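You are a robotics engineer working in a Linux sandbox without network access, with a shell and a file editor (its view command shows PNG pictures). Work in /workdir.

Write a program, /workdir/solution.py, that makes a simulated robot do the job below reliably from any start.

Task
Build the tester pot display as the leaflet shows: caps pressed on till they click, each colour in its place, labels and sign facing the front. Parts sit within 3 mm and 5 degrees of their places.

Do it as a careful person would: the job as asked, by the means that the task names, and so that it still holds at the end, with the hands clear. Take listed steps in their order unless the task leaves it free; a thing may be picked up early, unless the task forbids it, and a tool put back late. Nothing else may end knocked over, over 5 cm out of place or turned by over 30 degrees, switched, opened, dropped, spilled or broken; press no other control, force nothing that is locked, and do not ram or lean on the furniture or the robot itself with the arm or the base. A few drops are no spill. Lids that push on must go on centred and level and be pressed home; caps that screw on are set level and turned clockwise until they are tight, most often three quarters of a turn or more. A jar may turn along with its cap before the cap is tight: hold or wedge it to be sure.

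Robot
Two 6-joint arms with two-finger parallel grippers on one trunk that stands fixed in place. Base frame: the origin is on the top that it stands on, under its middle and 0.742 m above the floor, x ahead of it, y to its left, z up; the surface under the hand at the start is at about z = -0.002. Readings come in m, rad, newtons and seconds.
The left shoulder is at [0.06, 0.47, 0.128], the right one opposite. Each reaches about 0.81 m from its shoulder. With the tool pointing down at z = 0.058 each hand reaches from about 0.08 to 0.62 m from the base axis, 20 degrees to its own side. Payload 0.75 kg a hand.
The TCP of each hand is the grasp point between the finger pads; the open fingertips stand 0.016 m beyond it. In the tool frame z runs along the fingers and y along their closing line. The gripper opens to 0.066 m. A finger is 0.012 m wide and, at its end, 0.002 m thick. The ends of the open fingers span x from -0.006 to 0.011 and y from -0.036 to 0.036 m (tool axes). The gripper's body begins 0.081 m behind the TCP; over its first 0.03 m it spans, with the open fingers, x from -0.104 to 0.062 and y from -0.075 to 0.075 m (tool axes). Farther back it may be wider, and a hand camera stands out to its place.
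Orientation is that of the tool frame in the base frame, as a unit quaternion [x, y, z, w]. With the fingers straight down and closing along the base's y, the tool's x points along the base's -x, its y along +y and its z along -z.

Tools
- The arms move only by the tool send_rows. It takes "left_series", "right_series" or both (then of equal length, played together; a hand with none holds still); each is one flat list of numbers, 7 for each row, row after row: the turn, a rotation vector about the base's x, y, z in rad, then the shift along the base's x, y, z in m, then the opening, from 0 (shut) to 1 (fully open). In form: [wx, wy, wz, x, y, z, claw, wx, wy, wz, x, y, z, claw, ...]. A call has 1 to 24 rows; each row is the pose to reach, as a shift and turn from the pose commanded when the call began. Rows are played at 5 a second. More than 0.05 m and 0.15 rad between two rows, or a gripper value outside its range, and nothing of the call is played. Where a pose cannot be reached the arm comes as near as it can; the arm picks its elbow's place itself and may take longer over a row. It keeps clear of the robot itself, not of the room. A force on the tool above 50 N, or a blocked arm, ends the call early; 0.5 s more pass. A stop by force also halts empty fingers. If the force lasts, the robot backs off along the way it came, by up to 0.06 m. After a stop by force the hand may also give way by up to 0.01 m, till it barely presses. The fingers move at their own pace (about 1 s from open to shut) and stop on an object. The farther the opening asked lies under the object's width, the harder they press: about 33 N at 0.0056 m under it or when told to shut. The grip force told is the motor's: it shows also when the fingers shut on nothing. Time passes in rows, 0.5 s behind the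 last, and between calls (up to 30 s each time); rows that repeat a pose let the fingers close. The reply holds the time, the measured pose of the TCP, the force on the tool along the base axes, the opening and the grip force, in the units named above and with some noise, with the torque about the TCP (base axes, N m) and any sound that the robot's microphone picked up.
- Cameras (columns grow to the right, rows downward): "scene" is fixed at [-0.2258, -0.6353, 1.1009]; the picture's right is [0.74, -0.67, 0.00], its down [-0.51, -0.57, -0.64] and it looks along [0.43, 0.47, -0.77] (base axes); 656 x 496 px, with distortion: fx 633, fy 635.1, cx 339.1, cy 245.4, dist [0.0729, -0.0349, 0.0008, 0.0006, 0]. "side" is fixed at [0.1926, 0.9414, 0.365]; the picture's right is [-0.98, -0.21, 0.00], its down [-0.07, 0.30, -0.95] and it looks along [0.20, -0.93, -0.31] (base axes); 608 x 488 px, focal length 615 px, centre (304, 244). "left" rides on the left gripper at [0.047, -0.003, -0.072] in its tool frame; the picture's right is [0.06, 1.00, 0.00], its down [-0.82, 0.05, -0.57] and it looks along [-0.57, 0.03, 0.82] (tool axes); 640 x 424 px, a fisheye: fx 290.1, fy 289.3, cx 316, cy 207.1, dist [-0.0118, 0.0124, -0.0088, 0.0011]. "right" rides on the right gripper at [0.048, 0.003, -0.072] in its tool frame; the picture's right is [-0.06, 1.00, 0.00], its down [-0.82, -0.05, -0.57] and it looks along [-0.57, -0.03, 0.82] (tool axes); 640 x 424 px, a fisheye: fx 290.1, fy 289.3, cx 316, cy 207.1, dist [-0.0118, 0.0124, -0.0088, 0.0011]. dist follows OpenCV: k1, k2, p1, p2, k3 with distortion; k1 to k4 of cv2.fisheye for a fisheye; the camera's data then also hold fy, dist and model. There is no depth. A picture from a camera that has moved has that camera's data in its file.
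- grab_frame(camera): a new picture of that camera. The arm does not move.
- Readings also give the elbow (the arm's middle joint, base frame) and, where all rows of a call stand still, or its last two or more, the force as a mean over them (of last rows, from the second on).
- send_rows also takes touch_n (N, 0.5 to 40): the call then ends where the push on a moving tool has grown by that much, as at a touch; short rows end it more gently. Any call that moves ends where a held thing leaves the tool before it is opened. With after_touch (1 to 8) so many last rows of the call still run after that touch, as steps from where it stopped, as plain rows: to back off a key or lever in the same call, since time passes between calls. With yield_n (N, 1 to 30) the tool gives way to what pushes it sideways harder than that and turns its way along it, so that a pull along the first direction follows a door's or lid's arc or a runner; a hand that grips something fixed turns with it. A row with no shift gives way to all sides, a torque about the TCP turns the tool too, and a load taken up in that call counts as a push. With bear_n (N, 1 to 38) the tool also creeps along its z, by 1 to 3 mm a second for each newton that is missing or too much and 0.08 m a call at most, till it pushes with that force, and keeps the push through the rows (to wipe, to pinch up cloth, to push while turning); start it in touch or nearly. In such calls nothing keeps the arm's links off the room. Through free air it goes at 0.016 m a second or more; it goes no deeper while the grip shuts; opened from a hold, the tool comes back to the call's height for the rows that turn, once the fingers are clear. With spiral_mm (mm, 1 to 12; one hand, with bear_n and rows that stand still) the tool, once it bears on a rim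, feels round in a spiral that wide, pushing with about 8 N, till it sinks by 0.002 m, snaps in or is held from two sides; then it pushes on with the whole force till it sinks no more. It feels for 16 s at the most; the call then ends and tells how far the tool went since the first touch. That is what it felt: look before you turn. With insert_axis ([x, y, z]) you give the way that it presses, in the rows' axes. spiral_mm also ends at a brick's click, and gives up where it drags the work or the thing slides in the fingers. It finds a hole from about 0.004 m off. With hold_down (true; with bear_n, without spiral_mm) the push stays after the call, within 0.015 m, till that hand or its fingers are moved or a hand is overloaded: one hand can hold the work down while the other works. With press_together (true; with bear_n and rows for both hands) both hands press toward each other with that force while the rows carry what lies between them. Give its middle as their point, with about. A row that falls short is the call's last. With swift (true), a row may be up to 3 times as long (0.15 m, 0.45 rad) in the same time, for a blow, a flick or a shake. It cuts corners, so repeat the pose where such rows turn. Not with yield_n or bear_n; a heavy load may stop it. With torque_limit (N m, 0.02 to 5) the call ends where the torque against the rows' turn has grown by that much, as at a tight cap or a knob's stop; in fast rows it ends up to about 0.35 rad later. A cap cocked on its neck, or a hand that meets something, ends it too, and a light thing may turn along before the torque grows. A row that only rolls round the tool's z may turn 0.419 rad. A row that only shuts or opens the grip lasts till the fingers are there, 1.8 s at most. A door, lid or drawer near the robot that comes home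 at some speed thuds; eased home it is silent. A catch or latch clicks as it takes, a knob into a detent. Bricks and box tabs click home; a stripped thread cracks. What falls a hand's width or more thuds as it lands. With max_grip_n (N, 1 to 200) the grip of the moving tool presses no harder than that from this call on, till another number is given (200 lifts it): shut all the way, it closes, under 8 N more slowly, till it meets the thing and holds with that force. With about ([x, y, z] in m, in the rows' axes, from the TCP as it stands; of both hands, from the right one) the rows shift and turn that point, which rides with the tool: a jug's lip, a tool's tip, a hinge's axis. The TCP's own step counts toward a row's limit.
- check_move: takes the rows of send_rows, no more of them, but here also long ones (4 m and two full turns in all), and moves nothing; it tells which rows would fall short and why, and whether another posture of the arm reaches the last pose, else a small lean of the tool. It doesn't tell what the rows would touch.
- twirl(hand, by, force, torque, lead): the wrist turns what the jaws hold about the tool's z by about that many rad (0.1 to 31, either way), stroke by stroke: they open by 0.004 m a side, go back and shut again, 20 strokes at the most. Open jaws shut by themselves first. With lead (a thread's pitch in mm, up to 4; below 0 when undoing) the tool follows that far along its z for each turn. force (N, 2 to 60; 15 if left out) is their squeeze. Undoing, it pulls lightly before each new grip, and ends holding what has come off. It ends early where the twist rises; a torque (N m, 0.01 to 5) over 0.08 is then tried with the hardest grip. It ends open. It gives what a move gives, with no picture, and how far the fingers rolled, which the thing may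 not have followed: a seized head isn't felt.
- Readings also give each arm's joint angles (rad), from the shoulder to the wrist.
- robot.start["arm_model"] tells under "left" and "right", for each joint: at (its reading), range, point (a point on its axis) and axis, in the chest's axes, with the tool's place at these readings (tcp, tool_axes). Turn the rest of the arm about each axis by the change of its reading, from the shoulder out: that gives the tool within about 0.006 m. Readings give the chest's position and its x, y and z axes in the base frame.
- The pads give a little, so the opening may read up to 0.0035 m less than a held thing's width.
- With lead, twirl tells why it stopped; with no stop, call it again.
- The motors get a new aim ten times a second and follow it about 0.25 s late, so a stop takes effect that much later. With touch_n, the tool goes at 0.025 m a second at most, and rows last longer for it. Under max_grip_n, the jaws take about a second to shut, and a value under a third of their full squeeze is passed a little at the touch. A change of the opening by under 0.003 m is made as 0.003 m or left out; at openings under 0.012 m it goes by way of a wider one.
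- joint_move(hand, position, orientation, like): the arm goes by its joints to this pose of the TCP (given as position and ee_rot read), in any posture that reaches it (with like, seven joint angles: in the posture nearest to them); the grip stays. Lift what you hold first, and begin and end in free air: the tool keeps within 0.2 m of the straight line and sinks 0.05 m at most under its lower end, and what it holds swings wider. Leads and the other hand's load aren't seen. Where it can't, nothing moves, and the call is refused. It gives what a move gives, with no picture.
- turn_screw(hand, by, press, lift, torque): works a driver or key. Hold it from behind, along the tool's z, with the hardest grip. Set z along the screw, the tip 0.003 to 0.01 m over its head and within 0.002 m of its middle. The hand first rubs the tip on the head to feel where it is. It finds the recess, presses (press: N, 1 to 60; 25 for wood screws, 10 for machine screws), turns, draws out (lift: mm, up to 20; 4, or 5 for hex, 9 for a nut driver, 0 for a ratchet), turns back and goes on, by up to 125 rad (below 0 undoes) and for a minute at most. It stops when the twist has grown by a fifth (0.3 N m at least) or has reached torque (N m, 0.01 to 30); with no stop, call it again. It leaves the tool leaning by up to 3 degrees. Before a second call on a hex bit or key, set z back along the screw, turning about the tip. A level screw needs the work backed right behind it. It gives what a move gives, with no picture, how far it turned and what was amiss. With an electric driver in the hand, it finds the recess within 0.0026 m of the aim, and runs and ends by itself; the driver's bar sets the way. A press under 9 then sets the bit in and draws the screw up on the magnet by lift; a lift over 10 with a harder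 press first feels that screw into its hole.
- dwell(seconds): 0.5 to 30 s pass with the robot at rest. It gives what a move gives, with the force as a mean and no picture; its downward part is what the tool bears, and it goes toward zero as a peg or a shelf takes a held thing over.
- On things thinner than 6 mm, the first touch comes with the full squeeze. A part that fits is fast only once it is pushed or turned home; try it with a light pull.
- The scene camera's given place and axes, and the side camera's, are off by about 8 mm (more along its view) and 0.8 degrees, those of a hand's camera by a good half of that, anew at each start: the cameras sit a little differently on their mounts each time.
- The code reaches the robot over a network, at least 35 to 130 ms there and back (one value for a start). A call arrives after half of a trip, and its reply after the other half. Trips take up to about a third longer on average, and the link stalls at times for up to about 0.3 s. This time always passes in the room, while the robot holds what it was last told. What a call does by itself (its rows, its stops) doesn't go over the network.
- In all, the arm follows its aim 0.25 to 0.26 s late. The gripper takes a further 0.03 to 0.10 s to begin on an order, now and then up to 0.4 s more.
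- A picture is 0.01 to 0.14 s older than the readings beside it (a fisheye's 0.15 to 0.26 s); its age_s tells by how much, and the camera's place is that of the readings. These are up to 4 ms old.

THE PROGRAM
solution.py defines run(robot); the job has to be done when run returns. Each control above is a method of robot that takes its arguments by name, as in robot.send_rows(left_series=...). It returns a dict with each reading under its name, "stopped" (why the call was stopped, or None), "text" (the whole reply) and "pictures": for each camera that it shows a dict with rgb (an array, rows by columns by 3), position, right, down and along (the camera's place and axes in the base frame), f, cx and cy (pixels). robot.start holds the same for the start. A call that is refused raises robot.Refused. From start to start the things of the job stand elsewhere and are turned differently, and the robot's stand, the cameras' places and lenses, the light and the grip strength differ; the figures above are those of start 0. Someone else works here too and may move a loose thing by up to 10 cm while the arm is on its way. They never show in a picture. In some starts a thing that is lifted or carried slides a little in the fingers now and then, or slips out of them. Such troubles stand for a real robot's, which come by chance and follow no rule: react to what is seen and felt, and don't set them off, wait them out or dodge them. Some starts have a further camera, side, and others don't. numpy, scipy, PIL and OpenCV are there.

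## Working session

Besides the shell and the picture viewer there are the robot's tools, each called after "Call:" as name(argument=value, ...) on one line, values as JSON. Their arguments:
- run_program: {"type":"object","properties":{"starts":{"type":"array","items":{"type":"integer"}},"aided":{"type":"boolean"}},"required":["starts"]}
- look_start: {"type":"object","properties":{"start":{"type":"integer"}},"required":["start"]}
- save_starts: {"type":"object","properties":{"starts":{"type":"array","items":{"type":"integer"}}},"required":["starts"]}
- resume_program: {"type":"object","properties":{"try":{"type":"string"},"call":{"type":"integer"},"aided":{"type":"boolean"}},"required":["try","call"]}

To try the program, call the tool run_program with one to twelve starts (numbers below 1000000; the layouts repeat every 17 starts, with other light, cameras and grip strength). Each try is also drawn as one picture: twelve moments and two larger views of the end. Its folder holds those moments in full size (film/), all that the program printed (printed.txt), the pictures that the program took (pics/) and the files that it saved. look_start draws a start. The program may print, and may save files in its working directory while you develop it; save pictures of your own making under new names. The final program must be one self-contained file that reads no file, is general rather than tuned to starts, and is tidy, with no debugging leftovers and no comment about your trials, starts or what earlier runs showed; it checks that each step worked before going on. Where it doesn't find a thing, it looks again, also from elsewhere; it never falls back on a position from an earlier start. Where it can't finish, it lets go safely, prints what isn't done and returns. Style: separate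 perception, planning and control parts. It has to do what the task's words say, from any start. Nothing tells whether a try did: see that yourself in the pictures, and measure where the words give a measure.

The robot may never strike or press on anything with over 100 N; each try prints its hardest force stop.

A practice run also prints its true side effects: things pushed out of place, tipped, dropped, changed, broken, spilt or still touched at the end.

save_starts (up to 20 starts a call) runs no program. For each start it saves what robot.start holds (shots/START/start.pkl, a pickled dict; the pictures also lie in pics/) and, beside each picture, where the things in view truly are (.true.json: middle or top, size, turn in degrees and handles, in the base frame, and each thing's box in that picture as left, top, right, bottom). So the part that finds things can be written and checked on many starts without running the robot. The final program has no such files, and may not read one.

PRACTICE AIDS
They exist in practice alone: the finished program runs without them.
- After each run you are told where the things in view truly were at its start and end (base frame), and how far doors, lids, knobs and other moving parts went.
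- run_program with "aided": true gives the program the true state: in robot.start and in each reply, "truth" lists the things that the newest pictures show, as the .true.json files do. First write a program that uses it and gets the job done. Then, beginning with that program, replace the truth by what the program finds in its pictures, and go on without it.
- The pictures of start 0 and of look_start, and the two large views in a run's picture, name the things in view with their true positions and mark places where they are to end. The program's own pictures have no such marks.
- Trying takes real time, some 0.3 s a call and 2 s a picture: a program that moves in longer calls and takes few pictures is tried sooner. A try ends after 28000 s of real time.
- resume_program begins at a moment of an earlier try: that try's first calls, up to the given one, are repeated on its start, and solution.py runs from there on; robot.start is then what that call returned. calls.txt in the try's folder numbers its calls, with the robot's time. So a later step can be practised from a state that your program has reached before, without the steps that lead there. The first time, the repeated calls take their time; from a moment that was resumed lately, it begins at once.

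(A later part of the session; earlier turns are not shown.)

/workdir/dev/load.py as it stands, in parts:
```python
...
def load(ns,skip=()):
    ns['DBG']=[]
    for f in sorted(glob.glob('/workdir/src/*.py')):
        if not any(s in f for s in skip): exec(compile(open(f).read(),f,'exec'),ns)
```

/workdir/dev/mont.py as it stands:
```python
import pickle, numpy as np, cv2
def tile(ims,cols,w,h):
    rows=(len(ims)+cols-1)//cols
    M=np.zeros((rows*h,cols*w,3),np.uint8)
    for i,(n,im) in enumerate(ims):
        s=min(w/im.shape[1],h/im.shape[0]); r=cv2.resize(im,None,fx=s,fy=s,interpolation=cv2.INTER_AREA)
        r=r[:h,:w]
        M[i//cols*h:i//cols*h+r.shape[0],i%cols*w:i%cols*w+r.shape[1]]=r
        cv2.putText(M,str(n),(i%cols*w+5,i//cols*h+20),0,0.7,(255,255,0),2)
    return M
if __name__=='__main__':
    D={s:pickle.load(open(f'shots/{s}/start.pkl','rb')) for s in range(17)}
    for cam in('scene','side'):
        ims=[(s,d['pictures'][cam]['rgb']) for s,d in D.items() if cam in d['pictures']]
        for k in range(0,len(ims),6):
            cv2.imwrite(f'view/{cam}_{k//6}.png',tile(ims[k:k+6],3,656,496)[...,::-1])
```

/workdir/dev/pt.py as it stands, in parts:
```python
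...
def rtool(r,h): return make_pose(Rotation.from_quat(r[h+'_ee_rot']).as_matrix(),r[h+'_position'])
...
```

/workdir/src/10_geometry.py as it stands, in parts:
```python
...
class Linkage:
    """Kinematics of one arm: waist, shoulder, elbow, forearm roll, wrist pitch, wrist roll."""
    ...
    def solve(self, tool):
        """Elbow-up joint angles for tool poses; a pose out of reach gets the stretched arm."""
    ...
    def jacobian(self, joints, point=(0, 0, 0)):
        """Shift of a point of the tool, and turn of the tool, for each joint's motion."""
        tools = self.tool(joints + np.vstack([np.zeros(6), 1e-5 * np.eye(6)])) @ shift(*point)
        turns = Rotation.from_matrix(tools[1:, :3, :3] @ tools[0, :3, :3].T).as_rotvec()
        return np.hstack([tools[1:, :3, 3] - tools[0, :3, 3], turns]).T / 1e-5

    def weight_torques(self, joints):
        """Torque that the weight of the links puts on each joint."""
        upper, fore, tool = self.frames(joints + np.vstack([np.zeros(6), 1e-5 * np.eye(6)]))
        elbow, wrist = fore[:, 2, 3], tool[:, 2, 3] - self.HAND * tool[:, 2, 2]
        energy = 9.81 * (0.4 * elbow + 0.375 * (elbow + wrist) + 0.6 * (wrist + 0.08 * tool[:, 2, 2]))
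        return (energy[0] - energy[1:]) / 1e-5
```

```bash
cd /workdir && cat src/50_grips.py src/55_planner.py src/60_arm.py
```

```text
# ======================================================================================
# Planning: the hand's room and the ways to hold each kind of thing
# ======================================================================================

DOWNWARD = np.diag([-1.0, 1, -1, 1])
PADS = np.array([3, 0, 8]) * MM
FULL_GAP = 66 * MM


def finger_points(gap):
    """Points on the edges of both fingers, in the tool frame."""
    depth = np.array([16.4, 10, 3, -5, -14, -24, -35])
    back = 14 - depth
    inner, outer = np.maximum(0.1 * back + 0.2, 0), np.maximum(2.7 + 0.44 * back, 2)
    near, far = 8.9 + 0.2 * back, -2.2 - 0.36 * back
    points = np.vstack([np.c_[x, y, depth] for x in (near, far) for y in (inner, outer)]
                       + [np.c_[(near + far) / 2, outer, depth]]) * MM + [0, gap / 2, 0]
    return np.r_[points, points * [1, -1, 1]]


def hand_balls(gap):
    """Centres and radii of balls that cover the rest of the hand, in the tool frame."""
    half = gap / 2 / MM
    pairs = [(14, half + 19, -52, 17), (-12, half + 19, -50, 15), (-20, half + 22, -70, 17), (8, half + 26, -74, 16),
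             (-12, 58, -98, 19), (12, 58, -98, 19), (0, 24, -101, 21), (-92, 11, -103, 19), (-66, 11, -103, 20),
             (-84, 8, -130, 21), (0, 28, -135, 28), (48, 6, -86, 16)]
    balls = np.array([(x, side * y, z, radius) for x, y, z, radius in pairs for side in (-1, 1)]
                     + [(0, 0, -101, 21), (-36, 0, -112, 26), (28, 0, -108, 22), (0, 0, -170, 34)]) * MM
    return balls[:, :3], balls[:, 3]


class Grips:
    """Tool poses in a thing's frame. Each row holds the poses that its symmetry makes alike."""

    def __init__(self, width, spots, tilts, turns, alike, slants=(0,)):
        self.width = width
        self.symmetries = turn(2, np.arange(alike) * 2 * np.pi / alike)
        holds, costs = [], []
        for (x, z, cost), tilt, way, slant in itertools.product(spots, tilts, range(turns), slants):
            holds.append(shift(x * MM, 0, z * MM) @ turn(2, way * 2 * np.pi / turns / alike) @ turn(1, -tilt * DEG)
                         @ turn(0, slant * DEG) @ DOWNWARD @ shift(*-PADS))
            costs.append(cost + (tilt / 70) ** 2 + abs(slant) * 0.6)
        self.holds, self.costs = self.symmetries @ np.array(holds)[:, None], np.array(costs)

    @property
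    def open_gap(self):
        return min(self.width + 18 * MM, FULL_GAP)

    @property
    def release_gap(self):
        return min(self.width + 10 * MM, FULL_GAP)


def both_ways(*values):
    return sorted({sign * value for value in values for sign in (-1, 1)})


def along(*spots):
    return [(sign * x, z, cost) for x, z, cost in spots for sign in ((-1, 1) if x else (1,))]


STEEP, FLAT = both_ways(0, 10, 20, 30, 42, 55), both_ways(70, 90, 110, 135)
GRIPS = {
    POT: Grips(42 * MM, [(0, 45, 0)], STEEP + FLAT, turns=30, alike=1),
    CAP: Grips(2 * CAP_RADIUS, [(0, 12.5, 0)], STEEP + FLAT, turns=1, alike=30),
    ARCH: Grips(ARCH_WIDTH, along((0, 74, 0), (25, 74, 0.8), (50, 74, 2.5)), STEEP + [-70, 70], turns=1, alike=2),
    SIGN: Grips(SIGN_SIZE[1], along((0, 57, 0), (30, 57, 0.5), (60, 57, 1.5)), STEEP + both_ways(70, 90), turns=2,
                alike=1, slants=both_ways(0, 4, 8)),
    **{kind: Grips(SHELF_WIDTH, along((0, 11, 0), (20, 11, 1.2)), STEEP, turns=1, alike=2) for kind in SHELVES.values()},
    **{kind: Grips(2 * POST_RADIUS, [(0, (kind.height - PEG_LENGTH) / MM - drop, cost) for drop, cost in ((8, 0), (18, 0.2))],
                   STEEP + FLAT, turns=1, alike=30) for kind in POSTS.values()},
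}


# ======================================================================================
# Planning: grasps, staging places, viewpoints and paths
# ======================================================================================

@dataclass
class Transfer:
    """Pick a thing with one arm and take it to its goal, to a staging place, or to the other hand."""
    side: str
    hold: np.ndarray
    cost: float
    stage: np.ndarray = None
    other_hold: np.ndarray = None


class Planner:
    BACK_OFF, RISE = 50 * MM, 35 * MM

    def __init__(self, scene, arms):
        self.scene, self.arms = scene, arms
        self.random = np.random.default_rng(0)

    def obstacles(self, side, *without):
        other = self.arms["right" if side == "left" else "left"]
        return self.scene.solids(*without) + self.scene.clutter + arm_solids(other.linkage, other.joints)

    # ---- how good a posture is

    def strain(self, side, tools):
        """Joint angles for tool poses, and a cost that grows toward the arm's limits."""
        linkage = self.arms[side].linkage
        joints = linkage.solve(tools)
        room = np.minimum(joints - linkage.LOWEST, linkage.HIGHEST - joints)
        cost = (np.maximum(1 - room / [0.3, 0.3, 0.45, 0.3, 0.3, 0.3], 0) ** 2).sum(-1) + (joints[..., 3] / 2.2) ** 2
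        return joints, np.where(linkage.allows(joints), cost, np.inf)

    def clearance(self, side, joints, gap, obstacles, load=None):
        """Least distance of the arm, with any load's points, from the obstacles, the table and itself."""
        linkage = self.arms[side].linkage
        upper, fore, tools = linkage.frames(joints)
        centres, radii = hand_balls(gap)
        fingers, hand = carry(tools, finger_points(gap)), carry(tools, centres)
        forearm = carry(fore, np.linspace(0, linkage.FOREARM, 8)[:, None] * UP)
        upper_arm = carry(upper, np.linspace(0.05, 0.3, 6)[:, None] * UP)
        bodies = [(fingers, 0.0), (hand, radii), (forearm, 33 * MM)]
        bodies += [] if load is None else [(carry(tools, load), 0.0)]
        room = [obstacles.clearances(*body) for body in bodies]
        room += [(points[..., 2] - radius).min(1) - self.scene.table + (4 * MM if points is fingers else 0)
                 for points, radius in bodies]
        wide = centres[:, 0] < -0.05
        for link, body, radius in ((forearm[:, :6], hand[:, wide], 36 * MM), (upper_arm, hand, 55 * MM)):
            room.append(np.linalg.norm(link[:, None] - body[:, :, None], axis=-1).min((1, 2)) - radius)
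        return np.min(room, 0)

    def hold_costs(self, side, thing, tools, gap):
        """Cost of each tool pose for taking or leaving a thing: with the way in, and the way up."""
        shape, tools = tools.shape[:-2], tools.reshape(-1, 4, 4)
        obstacles = self.obstacles(side, thing)
        ways = [tools, tools @ shift(z=-self.BACK_OFF / 2), shift(z=self.RISE) @ tools, tools @ shift(z=-self.BACK_OFF)]
        postures = [self.strain(side, way) for way in ways]
        costs = np.max([cost for _, cost in postures], 0) + (np.arccos(-tools[:, 2, 2].clip(-1, 1)) / (75 * DEG)) ** 2
        room = np.full(len(tools), np.inf)
        for joints, _ in postures:
            live = np.flatnonzero(np.isfinite(costs) & (room > 1.5 * MM))
            room[live] = np.minimum(room[live], self.clearance(side, joints[live], gap, obstacles))
        costs += 2 * np.maximum(1 - room / (12 * MM), 0) ** 2
        return np.where(room > 1.5 * MM, costs, np.inf).reshape(shape)

    # ---- getting a thing from where it is to where it belongs

    def grip_costs(self, side, thing, pose, gap, rows=None):
        grips = GRIPS[thing.kind]
        holds = grips.holds if rows is None else grips.holds[rows]
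        return self.hold_costs(side, thing, pose @ holds, gap)

    def transfer(self, thing, goal, shunned=()):
        """The best next pick for a thing; `shunned` lists (side, tool pose) of picks that have failed."""
        grips, starts, ends = GRIPS[thing.kind], {}, {}
        for side in self.arms:
            starts[side] = self.grip_costs(side, thing, thing.pose, grips.open_gap) + grips.costs[:, None]
            for tool in (tool for failed_side, tool in shunned if failed_side == side):
                starts[side] += 3.0 * (np.abs(thing.pose @ grips.holds - tool).max((-1, -2)) < 0.3)
            ends[side] = self.grip_costs(side, thing, goal, grips.release_gap).min(1)
        plans = [self.choose(side, grips, starts[side] + ends[side][:, None]) for side in self.arms]
        if min(plan.cost for plan in plans) > 4:
            ends = {side: costs + grips.costs for side, costs in ends.items()}
            plans += self.hand_overs(thing, starts, ends) if thing.kind in (SIGN, ARCH) else []
            plans += self.stagings(thing, starts, ends) if thing.kind not in (SIGN, ARCH) else []
        plan = min(plans, key=lambda each: each.cost)
        if not np.isfinite(plan.cost):
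            raise Setback(f"no way was found to take the {thing.name} to its place")
        return plan

    @staticmethod
    def choose(side, grips, costs):
        return Transfer(side, grips.holds.reshape(-1, 4, 4)[costs.argmin()], costs.min())

    @staticmethod
    def best_rows(costs, count=24):
        return np.argsort(costs)[:min(count, np.isfinite(costs).sum())]

    def free_places(self, thing, count=10):
        """Upright poses on the bare table, with room round them, as near as may be to both arms."""
        kind, spots = thing.kind, self.scene.bare_spots
        points = np.c_[spots, np.full(len(spots), self.scene.table + 12 * MM)]
        obstacles = self.scene.solids(thing) + self.scene.clutter
        room = obstacles.distance(points)
        far = np.array([np.linalg.norm(spots - arm.linkage.shoulder[:2], axis=1) for arm in self.arms.values()])
        unwanted = np.maximum(far.max(0), 0.52) + np.maximum(0.3 - far.min(0), 0) - 2 * np.minimum(room, 0.07)
        unwanted[room < 35 * MM] = np.inf
        yaws = np.arange(0, 2 * np.pi / len(GRIPS[kind].symmetries), 2 * np.pi / 15 if kind is POT else 15 * DEG)
        places = []
        while len(places) < count and np.isfinite(unwanted.min(initial=np.inf)):
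            spot = spots[unwanted.argmin()]
            unwanted[np.linalg.norm(spots - spot, axis=1) < 45 * MM] = np.inf
            poses = shift(*spot, self.scene.table) @ turn(2, yaws)
            poses = poses[obstacles.clearances(carry(poses, kind.skin), 0.0) > 12 * MM]
            places += [poses] if len(poses) else []
        return np.concatenate(places) if places else np.zeros((0, 4, 4))

    def stagings(self, thing, starts, ends):
        """Picks that stand a thing on the table, where another grip or the other arm takes it on."""
        grips, places = GRIPS[thing.kind], self.free_places(thing)
        first, second = {}, np.full(len(places), 12.0 if not thing.upright else np.inf)
        for side in self.arms:
            rows = self.best_rows(starts[side].min(1))
            first[side] = rows, (self.grip_costs(side, thing, places[:, None, None], grips.release_gap, rows).min(2)
                                 + starts[side].min(1)[rows])
            rows = self.best_rows(ends[side])
            onward = self.grip_costs(side, thing, places[:, None, None], grips.open_gap, rows).min(2) + ends[side][rows]
            second = np.minimum(second, onward.min(1, initial=np.inf))
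        plans = []
        for side, (rows, costs) in first.items():
            costs = costs + second[:, None]
            if costs.size:
                place, row = np.unravel_index(costs.argmin(), costs.shape)
                hold = grips.holds[rows[row], starts[side][rows[row]].argmin()]
                plans.append(Transfer(side, hold, 2.5 + 0.7 * costs.min(), places[place]))
        return plans

    def hand_overs(self, thing, starts, ends):
        """Picks that bring a thing to where the other hand can take it in the air."""
        grips, plans = GRIPS[thing.kind], []
        x, y, z, yaw = (axis.ravel() for axis in np.meshgrid((0.2, 0.3), (-0.15, 0, 0.15), (0.2, 0.26), np.arange(12) * 30 * DEG))
        places = shift(x, y, z) @ turn(2, yaw)
        places = places[self.scene.solids(thing).clearances(carry(places, thing.kind.skin), 0.0) > 25 * MM]
        centres, radii = hand_balls(grips.open_gap)
        points = np.r_[centres, finger_points(grips.open_gap)[::3]]
        radii = np.r_[radii, np.full(len(points) - len(radii), 4 * MM)]
        for giver, taker in itertools.permutations(self.arms):
            start, end = starts[giver].ravel(), np.repeat(ends[taker], len(grips.symmetries))
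            given, taken = self.best_rows(start, 60), self.best_rows(end, 60)
            holds = grips.holds.reshape(-1, 4, 4)
            if not len(given) or not len(taken):
                continue
            clouds = carry(holds[taken], points)
            apart = np.array([(np.linalg.norm(cloud[:, None] - clouds[:, None], axis=-1) - radii - radii[:, None]).min((1, 2))
                              for cloud in carry(holds[given], points)])
            giving, taking = (self.hold_costs(side, thing, places[:, None] @ holds[rows], grips.open_gap) + costs[rows]
                              for side, rows, costs in ((giver, given, start), (taker, taken, end)))
            costs = giving[:, :, None] + taking[:, None] + np.where(apart > 12 * MM, 15 * MM / np.abs(apart), np.inf)
            place, first, second = np.unravel_index(costs.argmin(), costs.shape)
            plans.append(Transfer(giver, holds[given[first]], 3 + 0.7 * costs.min(), places[place], holds[taken[second]]))
        return plans

    def placing(self, side, thing, hold, goal):
        """Of the poses that look like the goal, the one that this hold reaches best."""
        grips = GRIPS[thing.kind]
        goals = goal @ grips.symmetries
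        costs = self.hold_costs(side, thing, goals @ hold, grips.release_gap)
        swing = np.abs(self.arms[side].linkage.solve(goals @ hold) - self.arms[side].joints).max(1)
        if not np.isfinite(costs.min()):
            raise Setback(f"the {thing.name} cannot be set down from this hold")
        return goals[(costs + 0.1 * swing).argmin()]

    # ---- looking

    def viewpoint(self, points, distance, normals=None, earlier=(), sides=None, without=()):
        """An arm and a posture from which its camera sees most of some points, from a new direction."""
        target, options = points.mean(0), []
        way, tilt, reach = (axis.ravel() for axis in np.meshgrid(np.arange(24) * 15, (0, 18, 36, 52), (1, 1.3, 1.7)))
        hiding = self.scene.solids(*without)
        for side in sides or [side for side, arm in self.arms.items() if not arm.held]:
            arm = self.arms[side]
            sight = arm.eye.mount[:3, 3] + distance * reach[:, None] * [-np.sin(17 * DEG), 0, np.cos(17 * DEG)]
            tools = shift(*target) @ turn(2, way * DEG) @ turn(1, -tilt * DEG) @ DOWNWARD @ shift(*-sight.T)
            joints, costs = self.strain(side, tools)
            costs += 1.5 * (reach - 1) + ((tilt - 22) / 45) ** 2 + 0.15 * np.abs(joints - arm.joints).max(1)
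            costs += 0.6 * arm.parked
            eyes = (tools @ arm.eye.mount)[:, :3, 3]
            for view in earlier:
                costs += 3 * np.maximum(unit(eyes - target) @ unit(view.eye - target) - 0.6, 0) / 0.4
            live = self.best_rows(costs, 70)
            for index in live[self.clearance(side, joints[live], FULL_GAP, self.obstacles(side)) > 18 * MM]:
                seen = ~hiding.hide(eyes[index], points) * 1.0
                if normals is not None:
                    seen *= np.clip(2 * (unit(eyes[index] - points) * normals).sum(1) - 0.2, 0, 1)
                options.append((costs[index] + 5 * (1 - seen.mean()), side, joints[index]))
        if not options:
            raise Setback("no camera can be brought near that place")
        return min(options, key=lambda option: option[0])[1:]

    # ---- moving

    def raised(self, side, joints, height):
        linkage = self.arms[side].linkage
        lifted = linkage.solve(shift(z=height) @ linkage.tool(joints))
        return lifted if linkage.allows(lifted) else joints + np.array([0, -2.5, 1, 0, 0.5, 0]) * height

    def path(self, side, goal, gap, load=None, without=()):
        """Postures to go through, in straight lines of the joints, from where an arm is to a goal."""
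        arm, obstacles = self.arms[side], self.obstacles(side, *without)
        start, heights = arm.joints, (0, 0.04, 0.09, 0.15, 0.22)
        ends = self.clearance(side, np.array([start, goal]), gap, obstacles, load)
        routes = [[self.raised(side, end, height) for end, height in ((start, first), (goal, second)) if height]
                  for first, second in itertools.product(heights, heights)]
        for count in range(150):
            first, second = (self.raised(side, end, self.random.choice(heights)) for end in (start, goal))
            middle = first + self.random.random(6) * (second - first) + self.random.normal([0, -0.3, 0, 0, 0, 0], 0.35)
            routes.append([first, middle, second])
        routes = [np.array([start, *vias, goal]) for vias in routes if all(arm.linkage.allows(via) for via in vias)]
        weights = np.array([1, 1, 1, 0.5, 0.5, 0.4])
        for route in sorted(routes, key=lambda each: (np.abs(np.diff(each, axis=0) * weights).max(1) + 0.3).sum()):
            joints = np.vstack([np.linspace(a, b, int(np.abs((b - a) * weights).max() / 0.025) + 2)
                                for a, b in zip(route, route[1:])])
            steps = np.abs(np.diff(joints, axis=0) * weights).max(1) * 0.4
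            run = np.r_[0, np.cumsum(steps)]
            margin = np.min([ends[0] - 2 * MM + 0.12 * run, ends[1] - 2 * MM + 0.12 * (run[-1] - run)], 0).clip(None, 0.022)
            if all((self.clearance(side, joints[part], gap, obstacles, load) >= margin[part]).all()
                   for part in (slice(0, None, 5), slice(None))):
                return [via for before, via in zip(route, route[1:]) if np.abs(via - before).max() > 1e-3]
        raise Setback(f"no clear way was found for the {side} arm")


# ======================================================================================
# Control: one arm
# ======================================================================================

class Arm:
    """Moves one arm along joint paths, making up for its calibration errors and joint friction."""

    FULL_GAP = 66 * MM
    ROWS_PER_CALL = 24

    def __init__(self, robot, side):
        self.robot, self.side = robot, side
        self.linkage = Linkage(side)
        self.reading = robot.start
        self.offsets = np.zeros(6)
        self.aim = None
        self.opening = 1.0
        self.held = None
        self.sounds = []

    # ---- what the arm reports

    @property
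    def read_tool(self):
        rotation = Rotation.from_quat(self.reading[self.side + "_ee_rot"]).as_matrix()
        return make_pose(rotation, self.reading[self.side + "_position"])

    @property
    def joints(self):
        return self.linkage.solve(self.read_tool) + self.offsets

    @property
    def tool(self):
        return self.linkage.tool(self.joints)

    @property
    def gap(self):
        return self.reading[self.side + "_finger_gap"]

    # ---- commands

    def anchor(self):
        """Give an absolute aim, so that later rows, which are relative, start from a known one."""
        tool = self.read_tool
        self.reading = self.robot.joint_move(
            hand=self.side, position=tool[:3, 3].tolist(),
            orientation=Rotation.from_matrix(tool[:3, :3]).as_quat().tolist(),
            like=list(self.reading[self.side + "_joint angles"]))
        self.aim = self.linkage.solve(tool)

    def play(self, aims, openings=None, **options):
        """Send joint aims as rows."""
        aims = np.asarray(aims)
        openings = np.full(len(aims), self.opening) if openings is None else np.asarray(openings)
        for first in range(0, len(aims), self.ROWS_PER_CALL):
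            chunk = slice(first, first + self.ROWS_PER_CALL)
            origin, tools = self.linkage.tool(self.aim), self.linkage.tool(aims[chunk])
            turns = Rotation.from_matrix(tools[:, :3, :3] @ origin[:3, :3].T).as_rotvec()
            rows = np.c_[turns, tools[:, :3, 3] - origin[:3, 3], openings[chunk]]
            self.reading = self.robot.send_rows(**{self.side + "_series": rows.ravel().tolist()}, **options)
            self.aim, self.opening = aims[chunk][-1], float(openings[chunk][-1])
            self.sounds.append(self.reading["text"])
            if self.reading["stopped"]:
                raise Setback(f"the {self.side} arm was stopped: {self.reading['stopped']}")

    def slack(self, joints):
        """Middle and half width of the band round its aim in which friction lets each joint rest."""
        load = self.linkage.weight_torques(joints)
        middle = np.array([0, 4 + 3.6 * load[1], 1.7 * load[2], 17 * load[3], 1 + 5 * load[4], 0])
        half = np.array([3, 10.5 + 1.7 * abs(load[1]), 2.4 * abs(load[2]), 2, 3.5, 3])
        return middle / 1000, half / 1000

    def lead(self, postures, share=0.95):
        """Aims that take the joints through these postures against their friction."""
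        aims, aim, last = [], self.aim, self.joints
        for posture in postures:
            middle, half = self.slack(posture)
            move = posture - last
            moving = np.abs(move) > 6e-4
            wanted = posture - self.offsets - middle + share * half * np.sign(move)
            ahead = np.where(move > 0, np.maximum(wanted, aim + move / 2), np.minimum(wanted, aim + move / 2))
            aim, last = np.where(moving, ahead, aim), np.where(moving, posture, last)
            aims.append(aim)
        return np.array(aims)

    def pace(self, path, speed):
        """Postures, one for each row, that run along a joint path with a soft start and end."""
        path = np.vstack([self.joints, path])
        fine = np.vstack([np.linspace(a, b, 8, endpoint=False) for a, b in zip(path, path[1:])] + [path[-1]])
        tools = self.linkage.tool(fine)
        shifts = np.linalg.norm(np.diff(tools[:, :3, 3], axis=0), axis=1)
        turns = Rotation.from_matrix(tools[1:, :3, :3] @ np.swapaxes(tools[:-1, :3, :3], 1, 2)).magnitude()
        swings = np.abs(np.diff(fine, axis=0)).max(1)
        time = np.r_[0, np.cumsum(np.max([shifts * 5 / speed, turns / 0.125, swings / 0.2], 0) + 1e-9)]
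        count = int(np.ceil(time[-1]))
        steps = np.ones(1) if count < 2 else np.r_[0.4, np.ones(count - 1), 0.45, 0.15]
        moments = np.cumsum(steps) / steps.sum() * time[-1]
        return np.stack([np.interp(moments, time, angles) for angles in fine.T], 1)

    def within_limits(self, aims):
        """The same aims, with more rows wherever two lie too far apart for one row."""
        rows, last = [], self.aim
        for aim in aims:
            step = to_twist(invert(self.linkage.tool(last)) @ self.linkage.tool(aim))
            count = int(max(np.linalg.norm(step[:3]) / 0.048, np.linalg.norm(step[3:]) / 0.145)) + 1
            rows.extend(np.linspace(last, aim, count + 1)[1:])
            last = aim
        return rows

    def follow(self, path, speed=0.2, rest=1):
        aims = self.within_limits(self.lead(self.pace(np.atleast_2d(path), speed)))
        self.play(aims + aims[-1:] * rest)

    def line_to(self, tool, speed=0.06, rest=0):
        path = self.linkage.solve(blend(self.tool, tool, 6))
        self.follow(path, speed, rest)

    def trim(self, tool, point=(0, 0, 0), tolerance=0.3 * MM, tries=4):
        """Bring a point of the tool right over its place, using the wrist, which has least friction."""
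        for _ in range(tries):
            now = self.tool
            miss = carry(tool, point) - carry(now, point)
            twist = Rotation.from_matrix(tool[:3, :3] @ now[:3, :3].T).as_rotvec()
            if np.linalg.norm(miss[:2]) < tolerance and abs(twist[2]) < 0.3 * DEG:
                break
            if np.linalg.norm(miss[:2]) > 3 * MM or np.linalg.norm(twist) > 1.5 * DEG:
                self.line_to(tool)
                continue
            weights = np.array([1, 1, 0.02, 0.01, 0.01, 0.1])
            jacobian = self.linkage.jacobian(self.joints, point)[:, 3:] * weights[:, None]
            step = np.linalg.lstsq(jacobian, np.r_[miss, twist] * weights, rcond=None)[0]
            self.play(self.lead([self.joints + np.r_[0, 0, 0, np.clip(step, -0.03, 0.03)]], share=0.8))

    def set_gap(self, gap, **options):
        opening = float(np.clip(gap / self.FULL_GAP, 0, 1))
        self.play([self.aim] * 3, [opening] * 3, **options)
```

```bash
cd /workdir && cat dev/load.py dev/lab2.py dev/pt.py dev/cal1.py dev/det2.py solution.py
```

```text
"""exec the src parts into one namespace (as the built file would be)"""
import glob
def load(ns,skip=()):
    ns['DBG']=[]
    for f in sorted(glob.glob('/workdir/src/*.py')):
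        if not any(s in f for s in skip): exec(compile(open(f).read(),f,'exec'),ns)
import sys,pickle,time; sys.path.insert(0,'/workdir/dev')
from load import load; load(globals())
DOWNWARD=np.diag([-1.,1,-1,1])
def tp(x,y,z,yaw,tilt=0,roll=0): return shift(x,y,z)@turn(2,yaw)@turn(1,-tilt)@turn(2,roll)@DOWNWARD
class Lab:
    def __init__(s,robot):
        s.robot=robot; s.A={h:Arm(robot,h) for h in('left','right')}; s.shots=[]
        for a in s.A.values(): a.anchor()
    def go(s,h,T,**k):
        a=s.A[h]; q=a.linkage.solve(T)
        if not a.linkage.allows(q): print('no',h,np.round(q,2)); return False
        a.follow(q,**k); return True
    def shot(s,h,tag=''):
        r=s.robot.grab_frame(camera=h); P=dict(r['pictures'][h])
        P.update(h=h,tag=tag,truth=r.get('truth'),r={g:{k:v for k,v in a.reading.items() if k not in('pictures','arm_model','truth','text')} for g,a in s.A.items()},aim=s.A[h].aim)
        s.shots.append(P); return P
    def save(s): pickle.dump(dict(shots=s.shots,start=s.robot.start),open('data.pkl','wb'))
"""dev helpers for perception"""
import sys,pickle,time; sys.path.insert(0,'/workdir/dev')
from load import load; load(globals())
from scipy.spatial import cKDTree
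from mont import tile
np.set_printoptions(linewidth=200,suppress=True,precision=2)
def campose(P):
    u,_,vt=np.linalg.svd(np.array([P['right'],P['down'],P['along']],float).T); return make_pose(u@vt,P['position'])
def rtool(r,h): return make_pose(Rotation.from_quat(r[h+'_ee_rot']).as_matrix(),r[h+'_position'])
def rd(P,h): return P['r'][h] if h in P['r'] else P['r']
def draw(view,shape,pose,others=None,im=None,s=2,col=(255,0,0),gamma=.7):
    if im is None: im=cv2.resize((255*(view.rgb/255.)**gamma).astype(np.uint8),None,fx=s,fy=s,interpolation=cv2.INTER_CUBIC)
    p,t,_=shape.outline(carry(invert(pose),view.eye)); ok=view.shows(carry(pose,p),others)
    for a,b in zip(view.project(carry(pose,(p-.2*t)[ok])),view.project(carry(pose,(p+.2*t)[ok]))):
        cv2.line(im,tuple(np.int32(((a+.5)*s-.5)*16)),tuple(np.int32(((b+.5)*s-.5)*16)),col,1,cv2.LINE_AA,4)
    return im
def cropat(view,im,X,half,s):
    u=(view.project(np.array(X,float))+.5)*s; return cv2.getRectSubPix(im,(2*half,2*half),tuple(map(float,u)))[::-1,::-1].copy()
def show(ims,cols,f='a'):
    cv2.imwrite(f'/workdir/view/{f}.png',tile(list(enumerate(ims)),cols,ims[0].shape[1],ims[0].shape[0])[...,::-1])
def bundle(make,par,items,poses,leeway,reaches=(6,4,3,2,2,2),wob=freedom(.4,.4,.4,.1,.1,.1),psig=2e-3,fixed=()):
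    """items: (pose index, view[,extra args for make]); adjusts shape parameters, poses and per-view wobble"""
    keys=[k for k in par if k not in fixed]; n=len(keys); par=dict(par); p0=dict(par); poses=list(poses); W=np.zeros((len(items),6)); T=np.zeros((len(poses),6))
    N=n+6*len(poses)+6*len(items)
    for reach in reaches:
        rows=[]
        for j,(i,v,*a) in enumerate(items):
            sh=make(par,*a); P=poses[i]@from_twist(T[i]+W[j]); e=EdgeEvidence(sh,P,v,None,reach)
            if len(e.weights)<4: continue
            eye=carry(invert(P),v.eye); pts,pcs,_=sh.outline(eye); ok=v.shows(carry(P,pts)); pts=pts[ok]; pcs=unit(pcs[ok])
            J=np.zeros((len(pts),N))
            for c,k in enumerate(keys):
                q=make({**par,k:par[k]+5e-5},*a).outline(eye)[0]; d,ix=cKDTree(q).query(pts); D=q[ix]-pts; D-=pcs*(D*pcs).sum(1,keepdims=True)
                J[:,c]=np.where(np.linalg.norm(D,axis=1)<1.6e-4,(D*e.jacobian[:,:3]).sum(1)/5e-5,0)
            J[:,n+6*i:n+6*i+6]=e.jacobian; o=n+6*len(poses)+6*j; J[:,o:o+6]=e.jacobian; rows.append((e,J))
        sig=np.r_[np.full(n,psig),np.tile(leeway,len(poses)),np.tile(wob,len(items))]; cur=np.r_[[par[k]-p0[k] for k in keys],T.ravel(),W.ravel()]
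        x=np.zeros(N)
        for sp in np.geomspace(reach,max(.4*reach,1.),5):
            H=np.diag(1/sig**2); b=-(cur+x)/sig**2; res=[]
            for e,J in rows:
                e.jacobian=J; m,t=e.match(x,sp); w=t/max(.5*sp,.7)**2; H=H+(J.T*w)@J; b=b+(J.T*w)@m; res+=list(m[t>.05])
            x=x+np.linalg.solve(H,b)
        for c,k in enumerate(keys): par[k]+=x[c]
        T+=x[n:n+6*len(poses)].reshape(-1,6); W+=x[n+6*len(poses):].reshape(-1,6)
    sd=np.sqrt(np.diag(np.linalg.inv(H)))
    print(' '.join(f'{k}={par[k]*1000:.2f}({sd[c]*1000:.2f})' for c,k in enumerate(keys)),'med %.2f'%np.median(np.abs(res)))
    return par,[poses[i]@from_twist(T[i]+W[j]) for j,(i,*_) in enumerate(items)],T
def mmdeg(t): return np.r_[t[:3]*1000,np.degrees(t[3:])]
from pt import *
import pt
def loadviews(D,eyes):
    V=[]
    for P in D['shots']:
        h=P['h']; o='left' if h=='right' else 'right'
        v=eyes[h].view(P,rd(P,h)[h+'_finger_gap'],arm_solids(Linkage(o),Linkage(o).solve(rtool(rd(P,o),o)))); v.tag=P['tag']; v.truth=P['truth']; v.aim=P.get('aim'); V.append(v)
    return V
def truthpose(t): return shift(t['centre'][0],t['centre'][1],t['foot_top_z'][0])@turn(2,t['yaw']*DEG)
def calib(s,f=None):
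    D=pickle.load(open(f or f'/workdir/data/survey{s}.pkl','rb')); eyes={h:Eye(D['start'],h) for h in('left','right')}
    V=loadviews(D,eyes); FF=[]
    for h,e in eyes.items():
        sv=[v for v in V if v.side==h and v.gap>.06]; e.sight_fingers(sv[:5],True)
        FF+=[(h,e.sight_fingers(sv[::3])),(h,e.sight_fingers([v for v in V if v.side==h and v.gap<.03]))]
    T=truthpose([t for t in D['start']['truth'] if t['name']=='display base'][0]); B=T; sh=base_shape()
    for it in range(3):
        BF=[]
        for v in V:
            eyes[v.side].place(v); p=sh.outline(carry(invert(B),v.eye))[0]
            if v.shows(carry(B,p)).sum()<120 or np.linalg.norm(v.eye-B[:3,3])>.42: continue
            P=B
            if it==0:
                x,y,a=grid((30*MM,3*MM),(30*MM,3*MM),(6*DEG,1.5*DEG)); C=B@shift(x,y)@turn(2,a); P=C[edge_scores(sh,C,[v],3,samples=100).argmax()]
            F=fit_pose(sh,P,[v],freedom(20,20,10,3,3,3) if it<2 else freedom(3,3,3,1,1,1),reaches=(10,6,3,2) if it==0 else (5,3,2))
            if F.support>.45: F.pose=invert(v.pose)@F.pose; BF.append((v,F))
        B,res=calibrate(eyes,FF,BF,B)
    for v in V: eyes[v.side].place(v)
    return D,eyes,V,FF,BF,B,T,res
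if __name__=='__main__':
    pt.GAMMA=float(sys.argv[1]); out={}
    for s in map(int,sys.argv[2:]):
        t0=time.time(); D,eyes,V,FF,BF,B,T,res=calib(s)
        print(s,len(BF),'res med %.1f max %.1f'%(np.median(res),res.max()),'vs truth',mmdeg(to_twist(T@invert(shift(*T[:3,3]))@np.eye(4)))[:0],(B[:3,3]-T[:3,3])*1000,'%.1f'%np.degrees(wrap(heading(B)-heading(T))),'L',np.degrees(eyes['left'].offsets),'R',np.degrees(eyes['right'].offsets),'%.0fs'%(time.time()-t0))
        for v in V: v.rgb_=None
        out[s]=dict(err={h:e.errors for h,e in eyes.items()},stated={h:e.stated_mount for h,e in eyes.items()},B=B,T=T,FF=[(h,f.pose,f.information) for h,f in FF],BF=[(v.side,v.read_joints,f.pose,f.information,v.aim) for v,f in BF])
        pickle.dump(out[s],open(f'/workdir/data/cal{s}.pkl','wb'))
def ready(s,f=None):
    c=pickle.load(open(f'/workdir/data/cal{s}.pkl','rb')); D=pickle.load(open(f or f'/workdir/data/survey{s}.pkl','rb'))
    eyes={h:Eye(D['start'],h) for h in('left','right')}
    for h in eyes: eyes[h].errors=c['err'][h]
    return D,eyes,loadviews(D,eyes),c['B'],c['T']
def thing(D,name,B,T,k=0): return B@invert(T)@truthpose([t for t in D['start']['truth'] if name in t['name']][k])
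def mosaic(V,z,step=.002,x=(0,.8),y=(-.75,.75)):
    X,Y=np.meshgrid(np.arange(x[1],x[0],-step),np.arange(y[1],y[0],-step),indexing='ij'); P=np.dstack([X,Y,0*X+z]).astype(np.float32); S=[]
    for v in V:
        u=v.project(P); ok=(sample(v.clear,u)>254)&(np.linalg.norm(P-v.eye,axis=2)<.5); S.append(np.where(ok[...,None],sample(v.rgb,u),np.nan).astype(np.float16))
    import warnings; warnings.simplefilter('ignore')
    return np.nan_to_num(np.nanmedian(np.array(S),0)).astype(np.uint8)
def allkinds(): return {k.name:k for k in [BASE,POT,CAP,ARCH,SIGN,RACK,CUP,LEAFLET,*POSTS.values(),*SHELVES.values()]}
def getscene(s):
    c=pickle.load(open(f'/workdir/data/scene{s}.pkl','rb')); S=Scene(); K=allkinds(); S.table=c['table']
    S.things=[Thing(K[k],p,n,f) for k,p,n,f in c['things']]; S.base=S.things[0]; S.base.seat=np.eye(4)
    S.fixtures=Solids(**c['fix']); S.clutter=Solids(**c['clutter']); S.bare_spots=c['bare']; return S,c['err']
def full(s):
    S,err=getscene(s); D=pickle.load(open(f'/workdir/data/survey{s}.pkl','rb')); eyes={h:Eye(D['start'],h) for h in('left','right')}
    for h in eyes: eyes[h].errors=err[h]
    V=loadviews(D,eyes)
    for h,e in eyes.items(): e.balance([v for v in V if v.side==h and v.tag=='survey'])
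    for v in V: eyes[v.side].place(v)
    return D,eyes,V,S,truthpose([t for t in D['start']['truth'] if t['name']=='display base'][0])
from cal1 import *
def stock(s):
    D=pickle.load(open(f'/workdir/data/survey{s}.pkl','rb')); eyes={h:Eye(D['start'],h) for h in('left','right')}
    V=loadviews(D,eyes); t0=time.time()
    for h,e in eyes.items():
        sv=[v for v in V if v.side==h and v.tag=='survey']; e.balance(sv); e.sight_fingers(sv[:5],True)
    for v in V: eyes[v.side].place(v)
    B0=glimpse_base([v for v in V if v.tag=='survey']); B=calibrate_on_base(eyes,V,B0); t1=time.time()
    T=truthpose([t for t in D['start']['truth'] if t['name']=='display base'][0])
    S=Scene(); S.set_base(B); S.take_stock(V); miss=[k.name for k in S.missing()]; t2=time.time()
    if miss: S.take_stock(V,True)
    t3=time.time(); S.map_table(V)
    out=[]
    for t in S.things:
        c=[u for u in D['start']['truth'] if t.name in u['name'] and (t.name!='sign' or 'header' in u['name'])]
        if not c or t.name=='base': continue
        P=[B@invert(T)@truthpose(u) for u in c]; d=[np.linalg.norm(carry(B@invert(T),u['centre'])-t.middle) for u in c]; P=P[np.argmin(d)]
        if min(d)>.005: out.append('%s off %.0f'%(t.name,min(d)*1000))
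        if t.kind is POT: out.append('%.0f'%np.degrees(wrap(heading(t.pose)-heading(P))) if t.faced else '?')
    print(s,'glimpse %.0f %.0f'%(np.linalg.norm((B0-T)[:2,3])*1000,np.degrees(wrap(heading(B0)-heading(T),np.pi))),'base %.0f %.1f'%(np.linalg.norm((B-T)[:2,3])*1000,np.degrees(wrap(heading(B)-heading(T)))),'t %.0f %.0f %.0f %.0f'%(t1-t0,t2-t1,t3-t2,time.time()-t3),miss,[k.name for k in S.missing()],' '.join(out),'unfaced',[t.name for t in S.of(POT) if not t.faced],len(S.clutter.drums),len(S.bare_spots),flush=True)
    pickle.dump(dict(things=[(t.kind.name,t.pose,t.name,t.faced) for t in S.things],table=S.table,fix=S.fixtures.__dict__,clutter=S.clutter.__dict__,bare=S.bare_spots,err={h:e.errors for h,e in eyes.items()}),open(f'/workdir/data/scene{s}.pkl','wb'))
    return D,eyes,V,S
if __name__=='__main__':
    for s in map(int,sys.argv[1:]): stock(s)
import sys; sys.path.insert(0,'/workdir/dev')
from lab2 import *
def run(robot):
    L=Lab(robot); t0=time.time()
    B=[t for t in robot.start['truth'] if t['name']=='display base'][0]['centre']
    park=lambda s:tp(.24,.5*s,.25,.15*s)
    L.go('right',park(-1)); L.go('left',park(1))
    for h,s in(('left',1),('right',-1)):
        a=L.A[h]
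        for (x,y),yaws in(((.25,.36),(1.2,-.2,-1.6,-2.8)),((.42,.30),(-2.8,-1.5,0,1.5)),((.30,.08),(1.3,0,-1.4,-2.8))):
            for yaw in yaws:
                if L.go(h,tp(x,y*s,.22,yaw*s,.25),rest=2): L.shot(h,'survey')
        rad=np.arctan2(B[1]-.47*s,B[0]-.06)
        for dy,tilt,d,z in((0,0,.0,.13),(1.3,.3,.07,.14),(-1.3,.3,.07,.14),(0,.6,.16,.15),(2.5,0,.03,.17),(-2.5,0,.03,.17)):
            yaw=rad+dy; c=np.array(B[:2])-.05*np.array([np.cos(rad),np.sin(rad)])-(d-.04)*np.array([np.cos(yaw),np.sin(yaw)])
            for back in(0,.03,.06,.09):
                T=tp(*(c-back*np.array([np.cos(rad),np.sin(rad)])),z,yaw,tilt)
                if a.linkage.allows(a.linkage.solve(T)):
                    L.go(h,T,rest=2); L.shot(h,'base'); break
        L.go(h,tp(.36,.2*s,.22,-.3*s,.45),rest=2); L.shot(h,'finger')
        a.set_gap(.02); a.play([a.aim]*2); L.shot(h,'finger'); a.set_gap(.066)
        L.go(h,park(s))
    L.save(); print(len(L.shots),time.time()-t0)
```

View /workdir/start0/pics/000_scene.png

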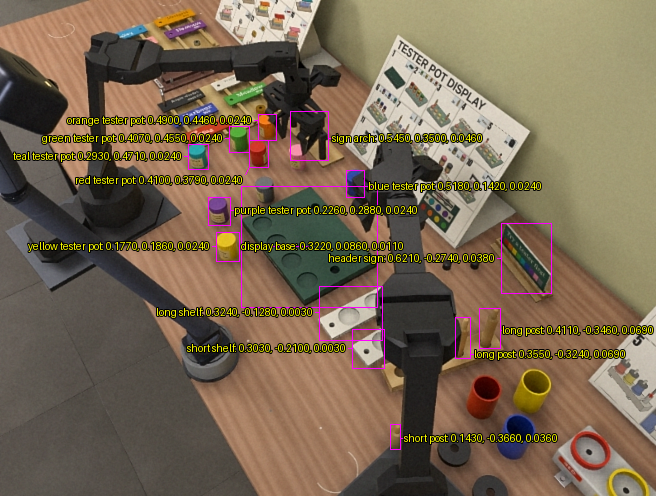

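```bash
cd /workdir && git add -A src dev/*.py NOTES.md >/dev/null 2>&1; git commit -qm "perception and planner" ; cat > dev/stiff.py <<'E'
from pt import *
for s in (0,3,7):
  D=pickle.load(open(f'/workdir/data/survey{s}.pkl','rb')); X=[]
  for P in D['shots']:
    h=P['h']; r=P['r'][h]; L=Linkage(h); q=L.solve(rtool(r,h)); J=L.jacobian(q)
    X.append((q-P['aim'],J.T@np.r_[r[h+'_contact_force'],r[h+'_torque']],L.weight_torques(q)))
  lag,tau,g=map(np.array,zip(*X))
  for j in range(6):
    A=np.c_[lag[:,j],g[:,j],np.ones(len(g))]; c=np.linalg.lstsq(A,tau[:,j],rcond=None)[0]
    print(s,j,c,'res %.3f'%np.std(A@c-tau[:,j]),'sd %.3f'%tau[:,j].std(), 'lag sd %.1f'%(lag[:,j].std()*1e3))
print(r.keys())
E
cd dev && OMP_NUM_THREADS=1 python stiff.py; ls ../runs | tail -30; cat ../runs/012_start13/calls.txt | head -20; ls ../runs/012_start13 ../runs/012_start13/pics | head -30
```

```text
0 0 [45.03  0.    0.11] res 0.323 sd 0.343 lag sd 2.6
0 1 [-13.34   0.12  -0.14] res 0.438 sd 0.539 lag sd 16.9
0 2 [118.16  -8.6   24.12] res 1.128 sd 1.899 lag sd 8.9
0 3 [ 6.35 -0.43  0.02] res 0.117 sd 0.120 lag sd 3.9
0 4 [-67.04  -6.76   0.31] res 0.889 sd 1.238 lag sd 5.5
0 5 [1.31 0.   0.  ] res 0.025 sd 0.026 lag sd 5.0
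3 0 [52.16  0.    0.04] res 0.304 sd 0.343 lag sd 3.0
3 1 [-15.83   0.08   0.  ] res 0.374 sd 0.462 lag sd 15.5
3 2 [133.78  -6.09  16.61] res 0.861 sd 1.654 lag sd 7.7
3 3 [-11.78   0.05  -0.02] res 0.091 sd 0.099 lag sd 3.7
3 4 [-122.94   -3.68    0.07] res 0.673 sd 1.045 lag sd 4.3
3 5 [ 1.19  0.   -0.  ] res 0.018 sd 0.019 lag sd 4.3
7 0 [37.34  0.    0.07] res 0.299 sd 0.319 lag sd 3.0
7 1 [-14.15   0.14  -0.17] res 0.277 sd 0.402 lag sd 16.6
7 2 [202.5   -3.71   9.4 ] res 0.726 sd 1.663 lag sd 6.4
7 3 [ 4.6  -0.36  0.01] res 0.093 sd 0.095 lag sd 4.2
7 4 [-94.41  -4.65   0.15] res 0.787 sd 1.057 lag sd 3.7
7 5 [0.54 0.   0.  ] res 0.026 sd 0.027 lag sd 5.7
dict_keys(['stopped', 'clock', 'left_position', 'left_ee_rot', 'left_contact_force', 'left_mean force', 'left_torque', 'left_finger_gap', 'left_finger_force', 'left_joint angles', 'left_elbow', 'right_position', 'right_ee_rot', 'right_contact_force', 'right_mean force', 'right_torque', 'right_finger_gap', 'right_finger_force', 'right_joint angles', 'right_elbow', "right joints allow a turn about the tool's z of", 'chest position', 'chest axes'])
002_start1
003_start0
004_start0
005_start0
006_start0
006_start1
006_start2
007_start0
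008_start0
009_start0
010_start0
011_start1
011_start10
011_start11
011_start12
011_start2
011_start3
011_start4
011_start5
011_start6
011_start7
011_start8
011_start9
012_start13
012_start14
012_start15
012_start16
1 0.8 s joint_move
2 1.6 s joint_move
3 4.5 s send_rows
4 8.3 s send_rows
5 11.7 s send_rows
6 11.7 s grab_frame
7 15.5 s send_rows
8 15.6 s grab_frame
9 19.3 s send_rows
10 19.4 s grab_frame
11 22.7 s send_rows
12 22.8 s grab_frame
13 25.2 s send_rows
14 25.2 s grab_frame
15 28.8 s send_rows
16 28.8 s grab_frame
17 32.8 s send_rows
18 32.9 s grab_frame
19 36.8 s send_rows
20 36.9 s grab_frame
../runs/012_start13:
calls.txt
film
film.png
pics
printed.txt
solution.py

../runs/012_start13/pics:
000_left.json
000_left.png
000_right.json
000_right.png
000_scene.json
000_scene.png
000_side.json
000_side.png
007_left.json
007_left.png
010_left.json
010_left.png
012_left.json
012_left.png
015_left.json
015_left.png
017_left.json
017_left.png
020_left.json
020_left.png
022_left.jsonbash: git: command not found
```

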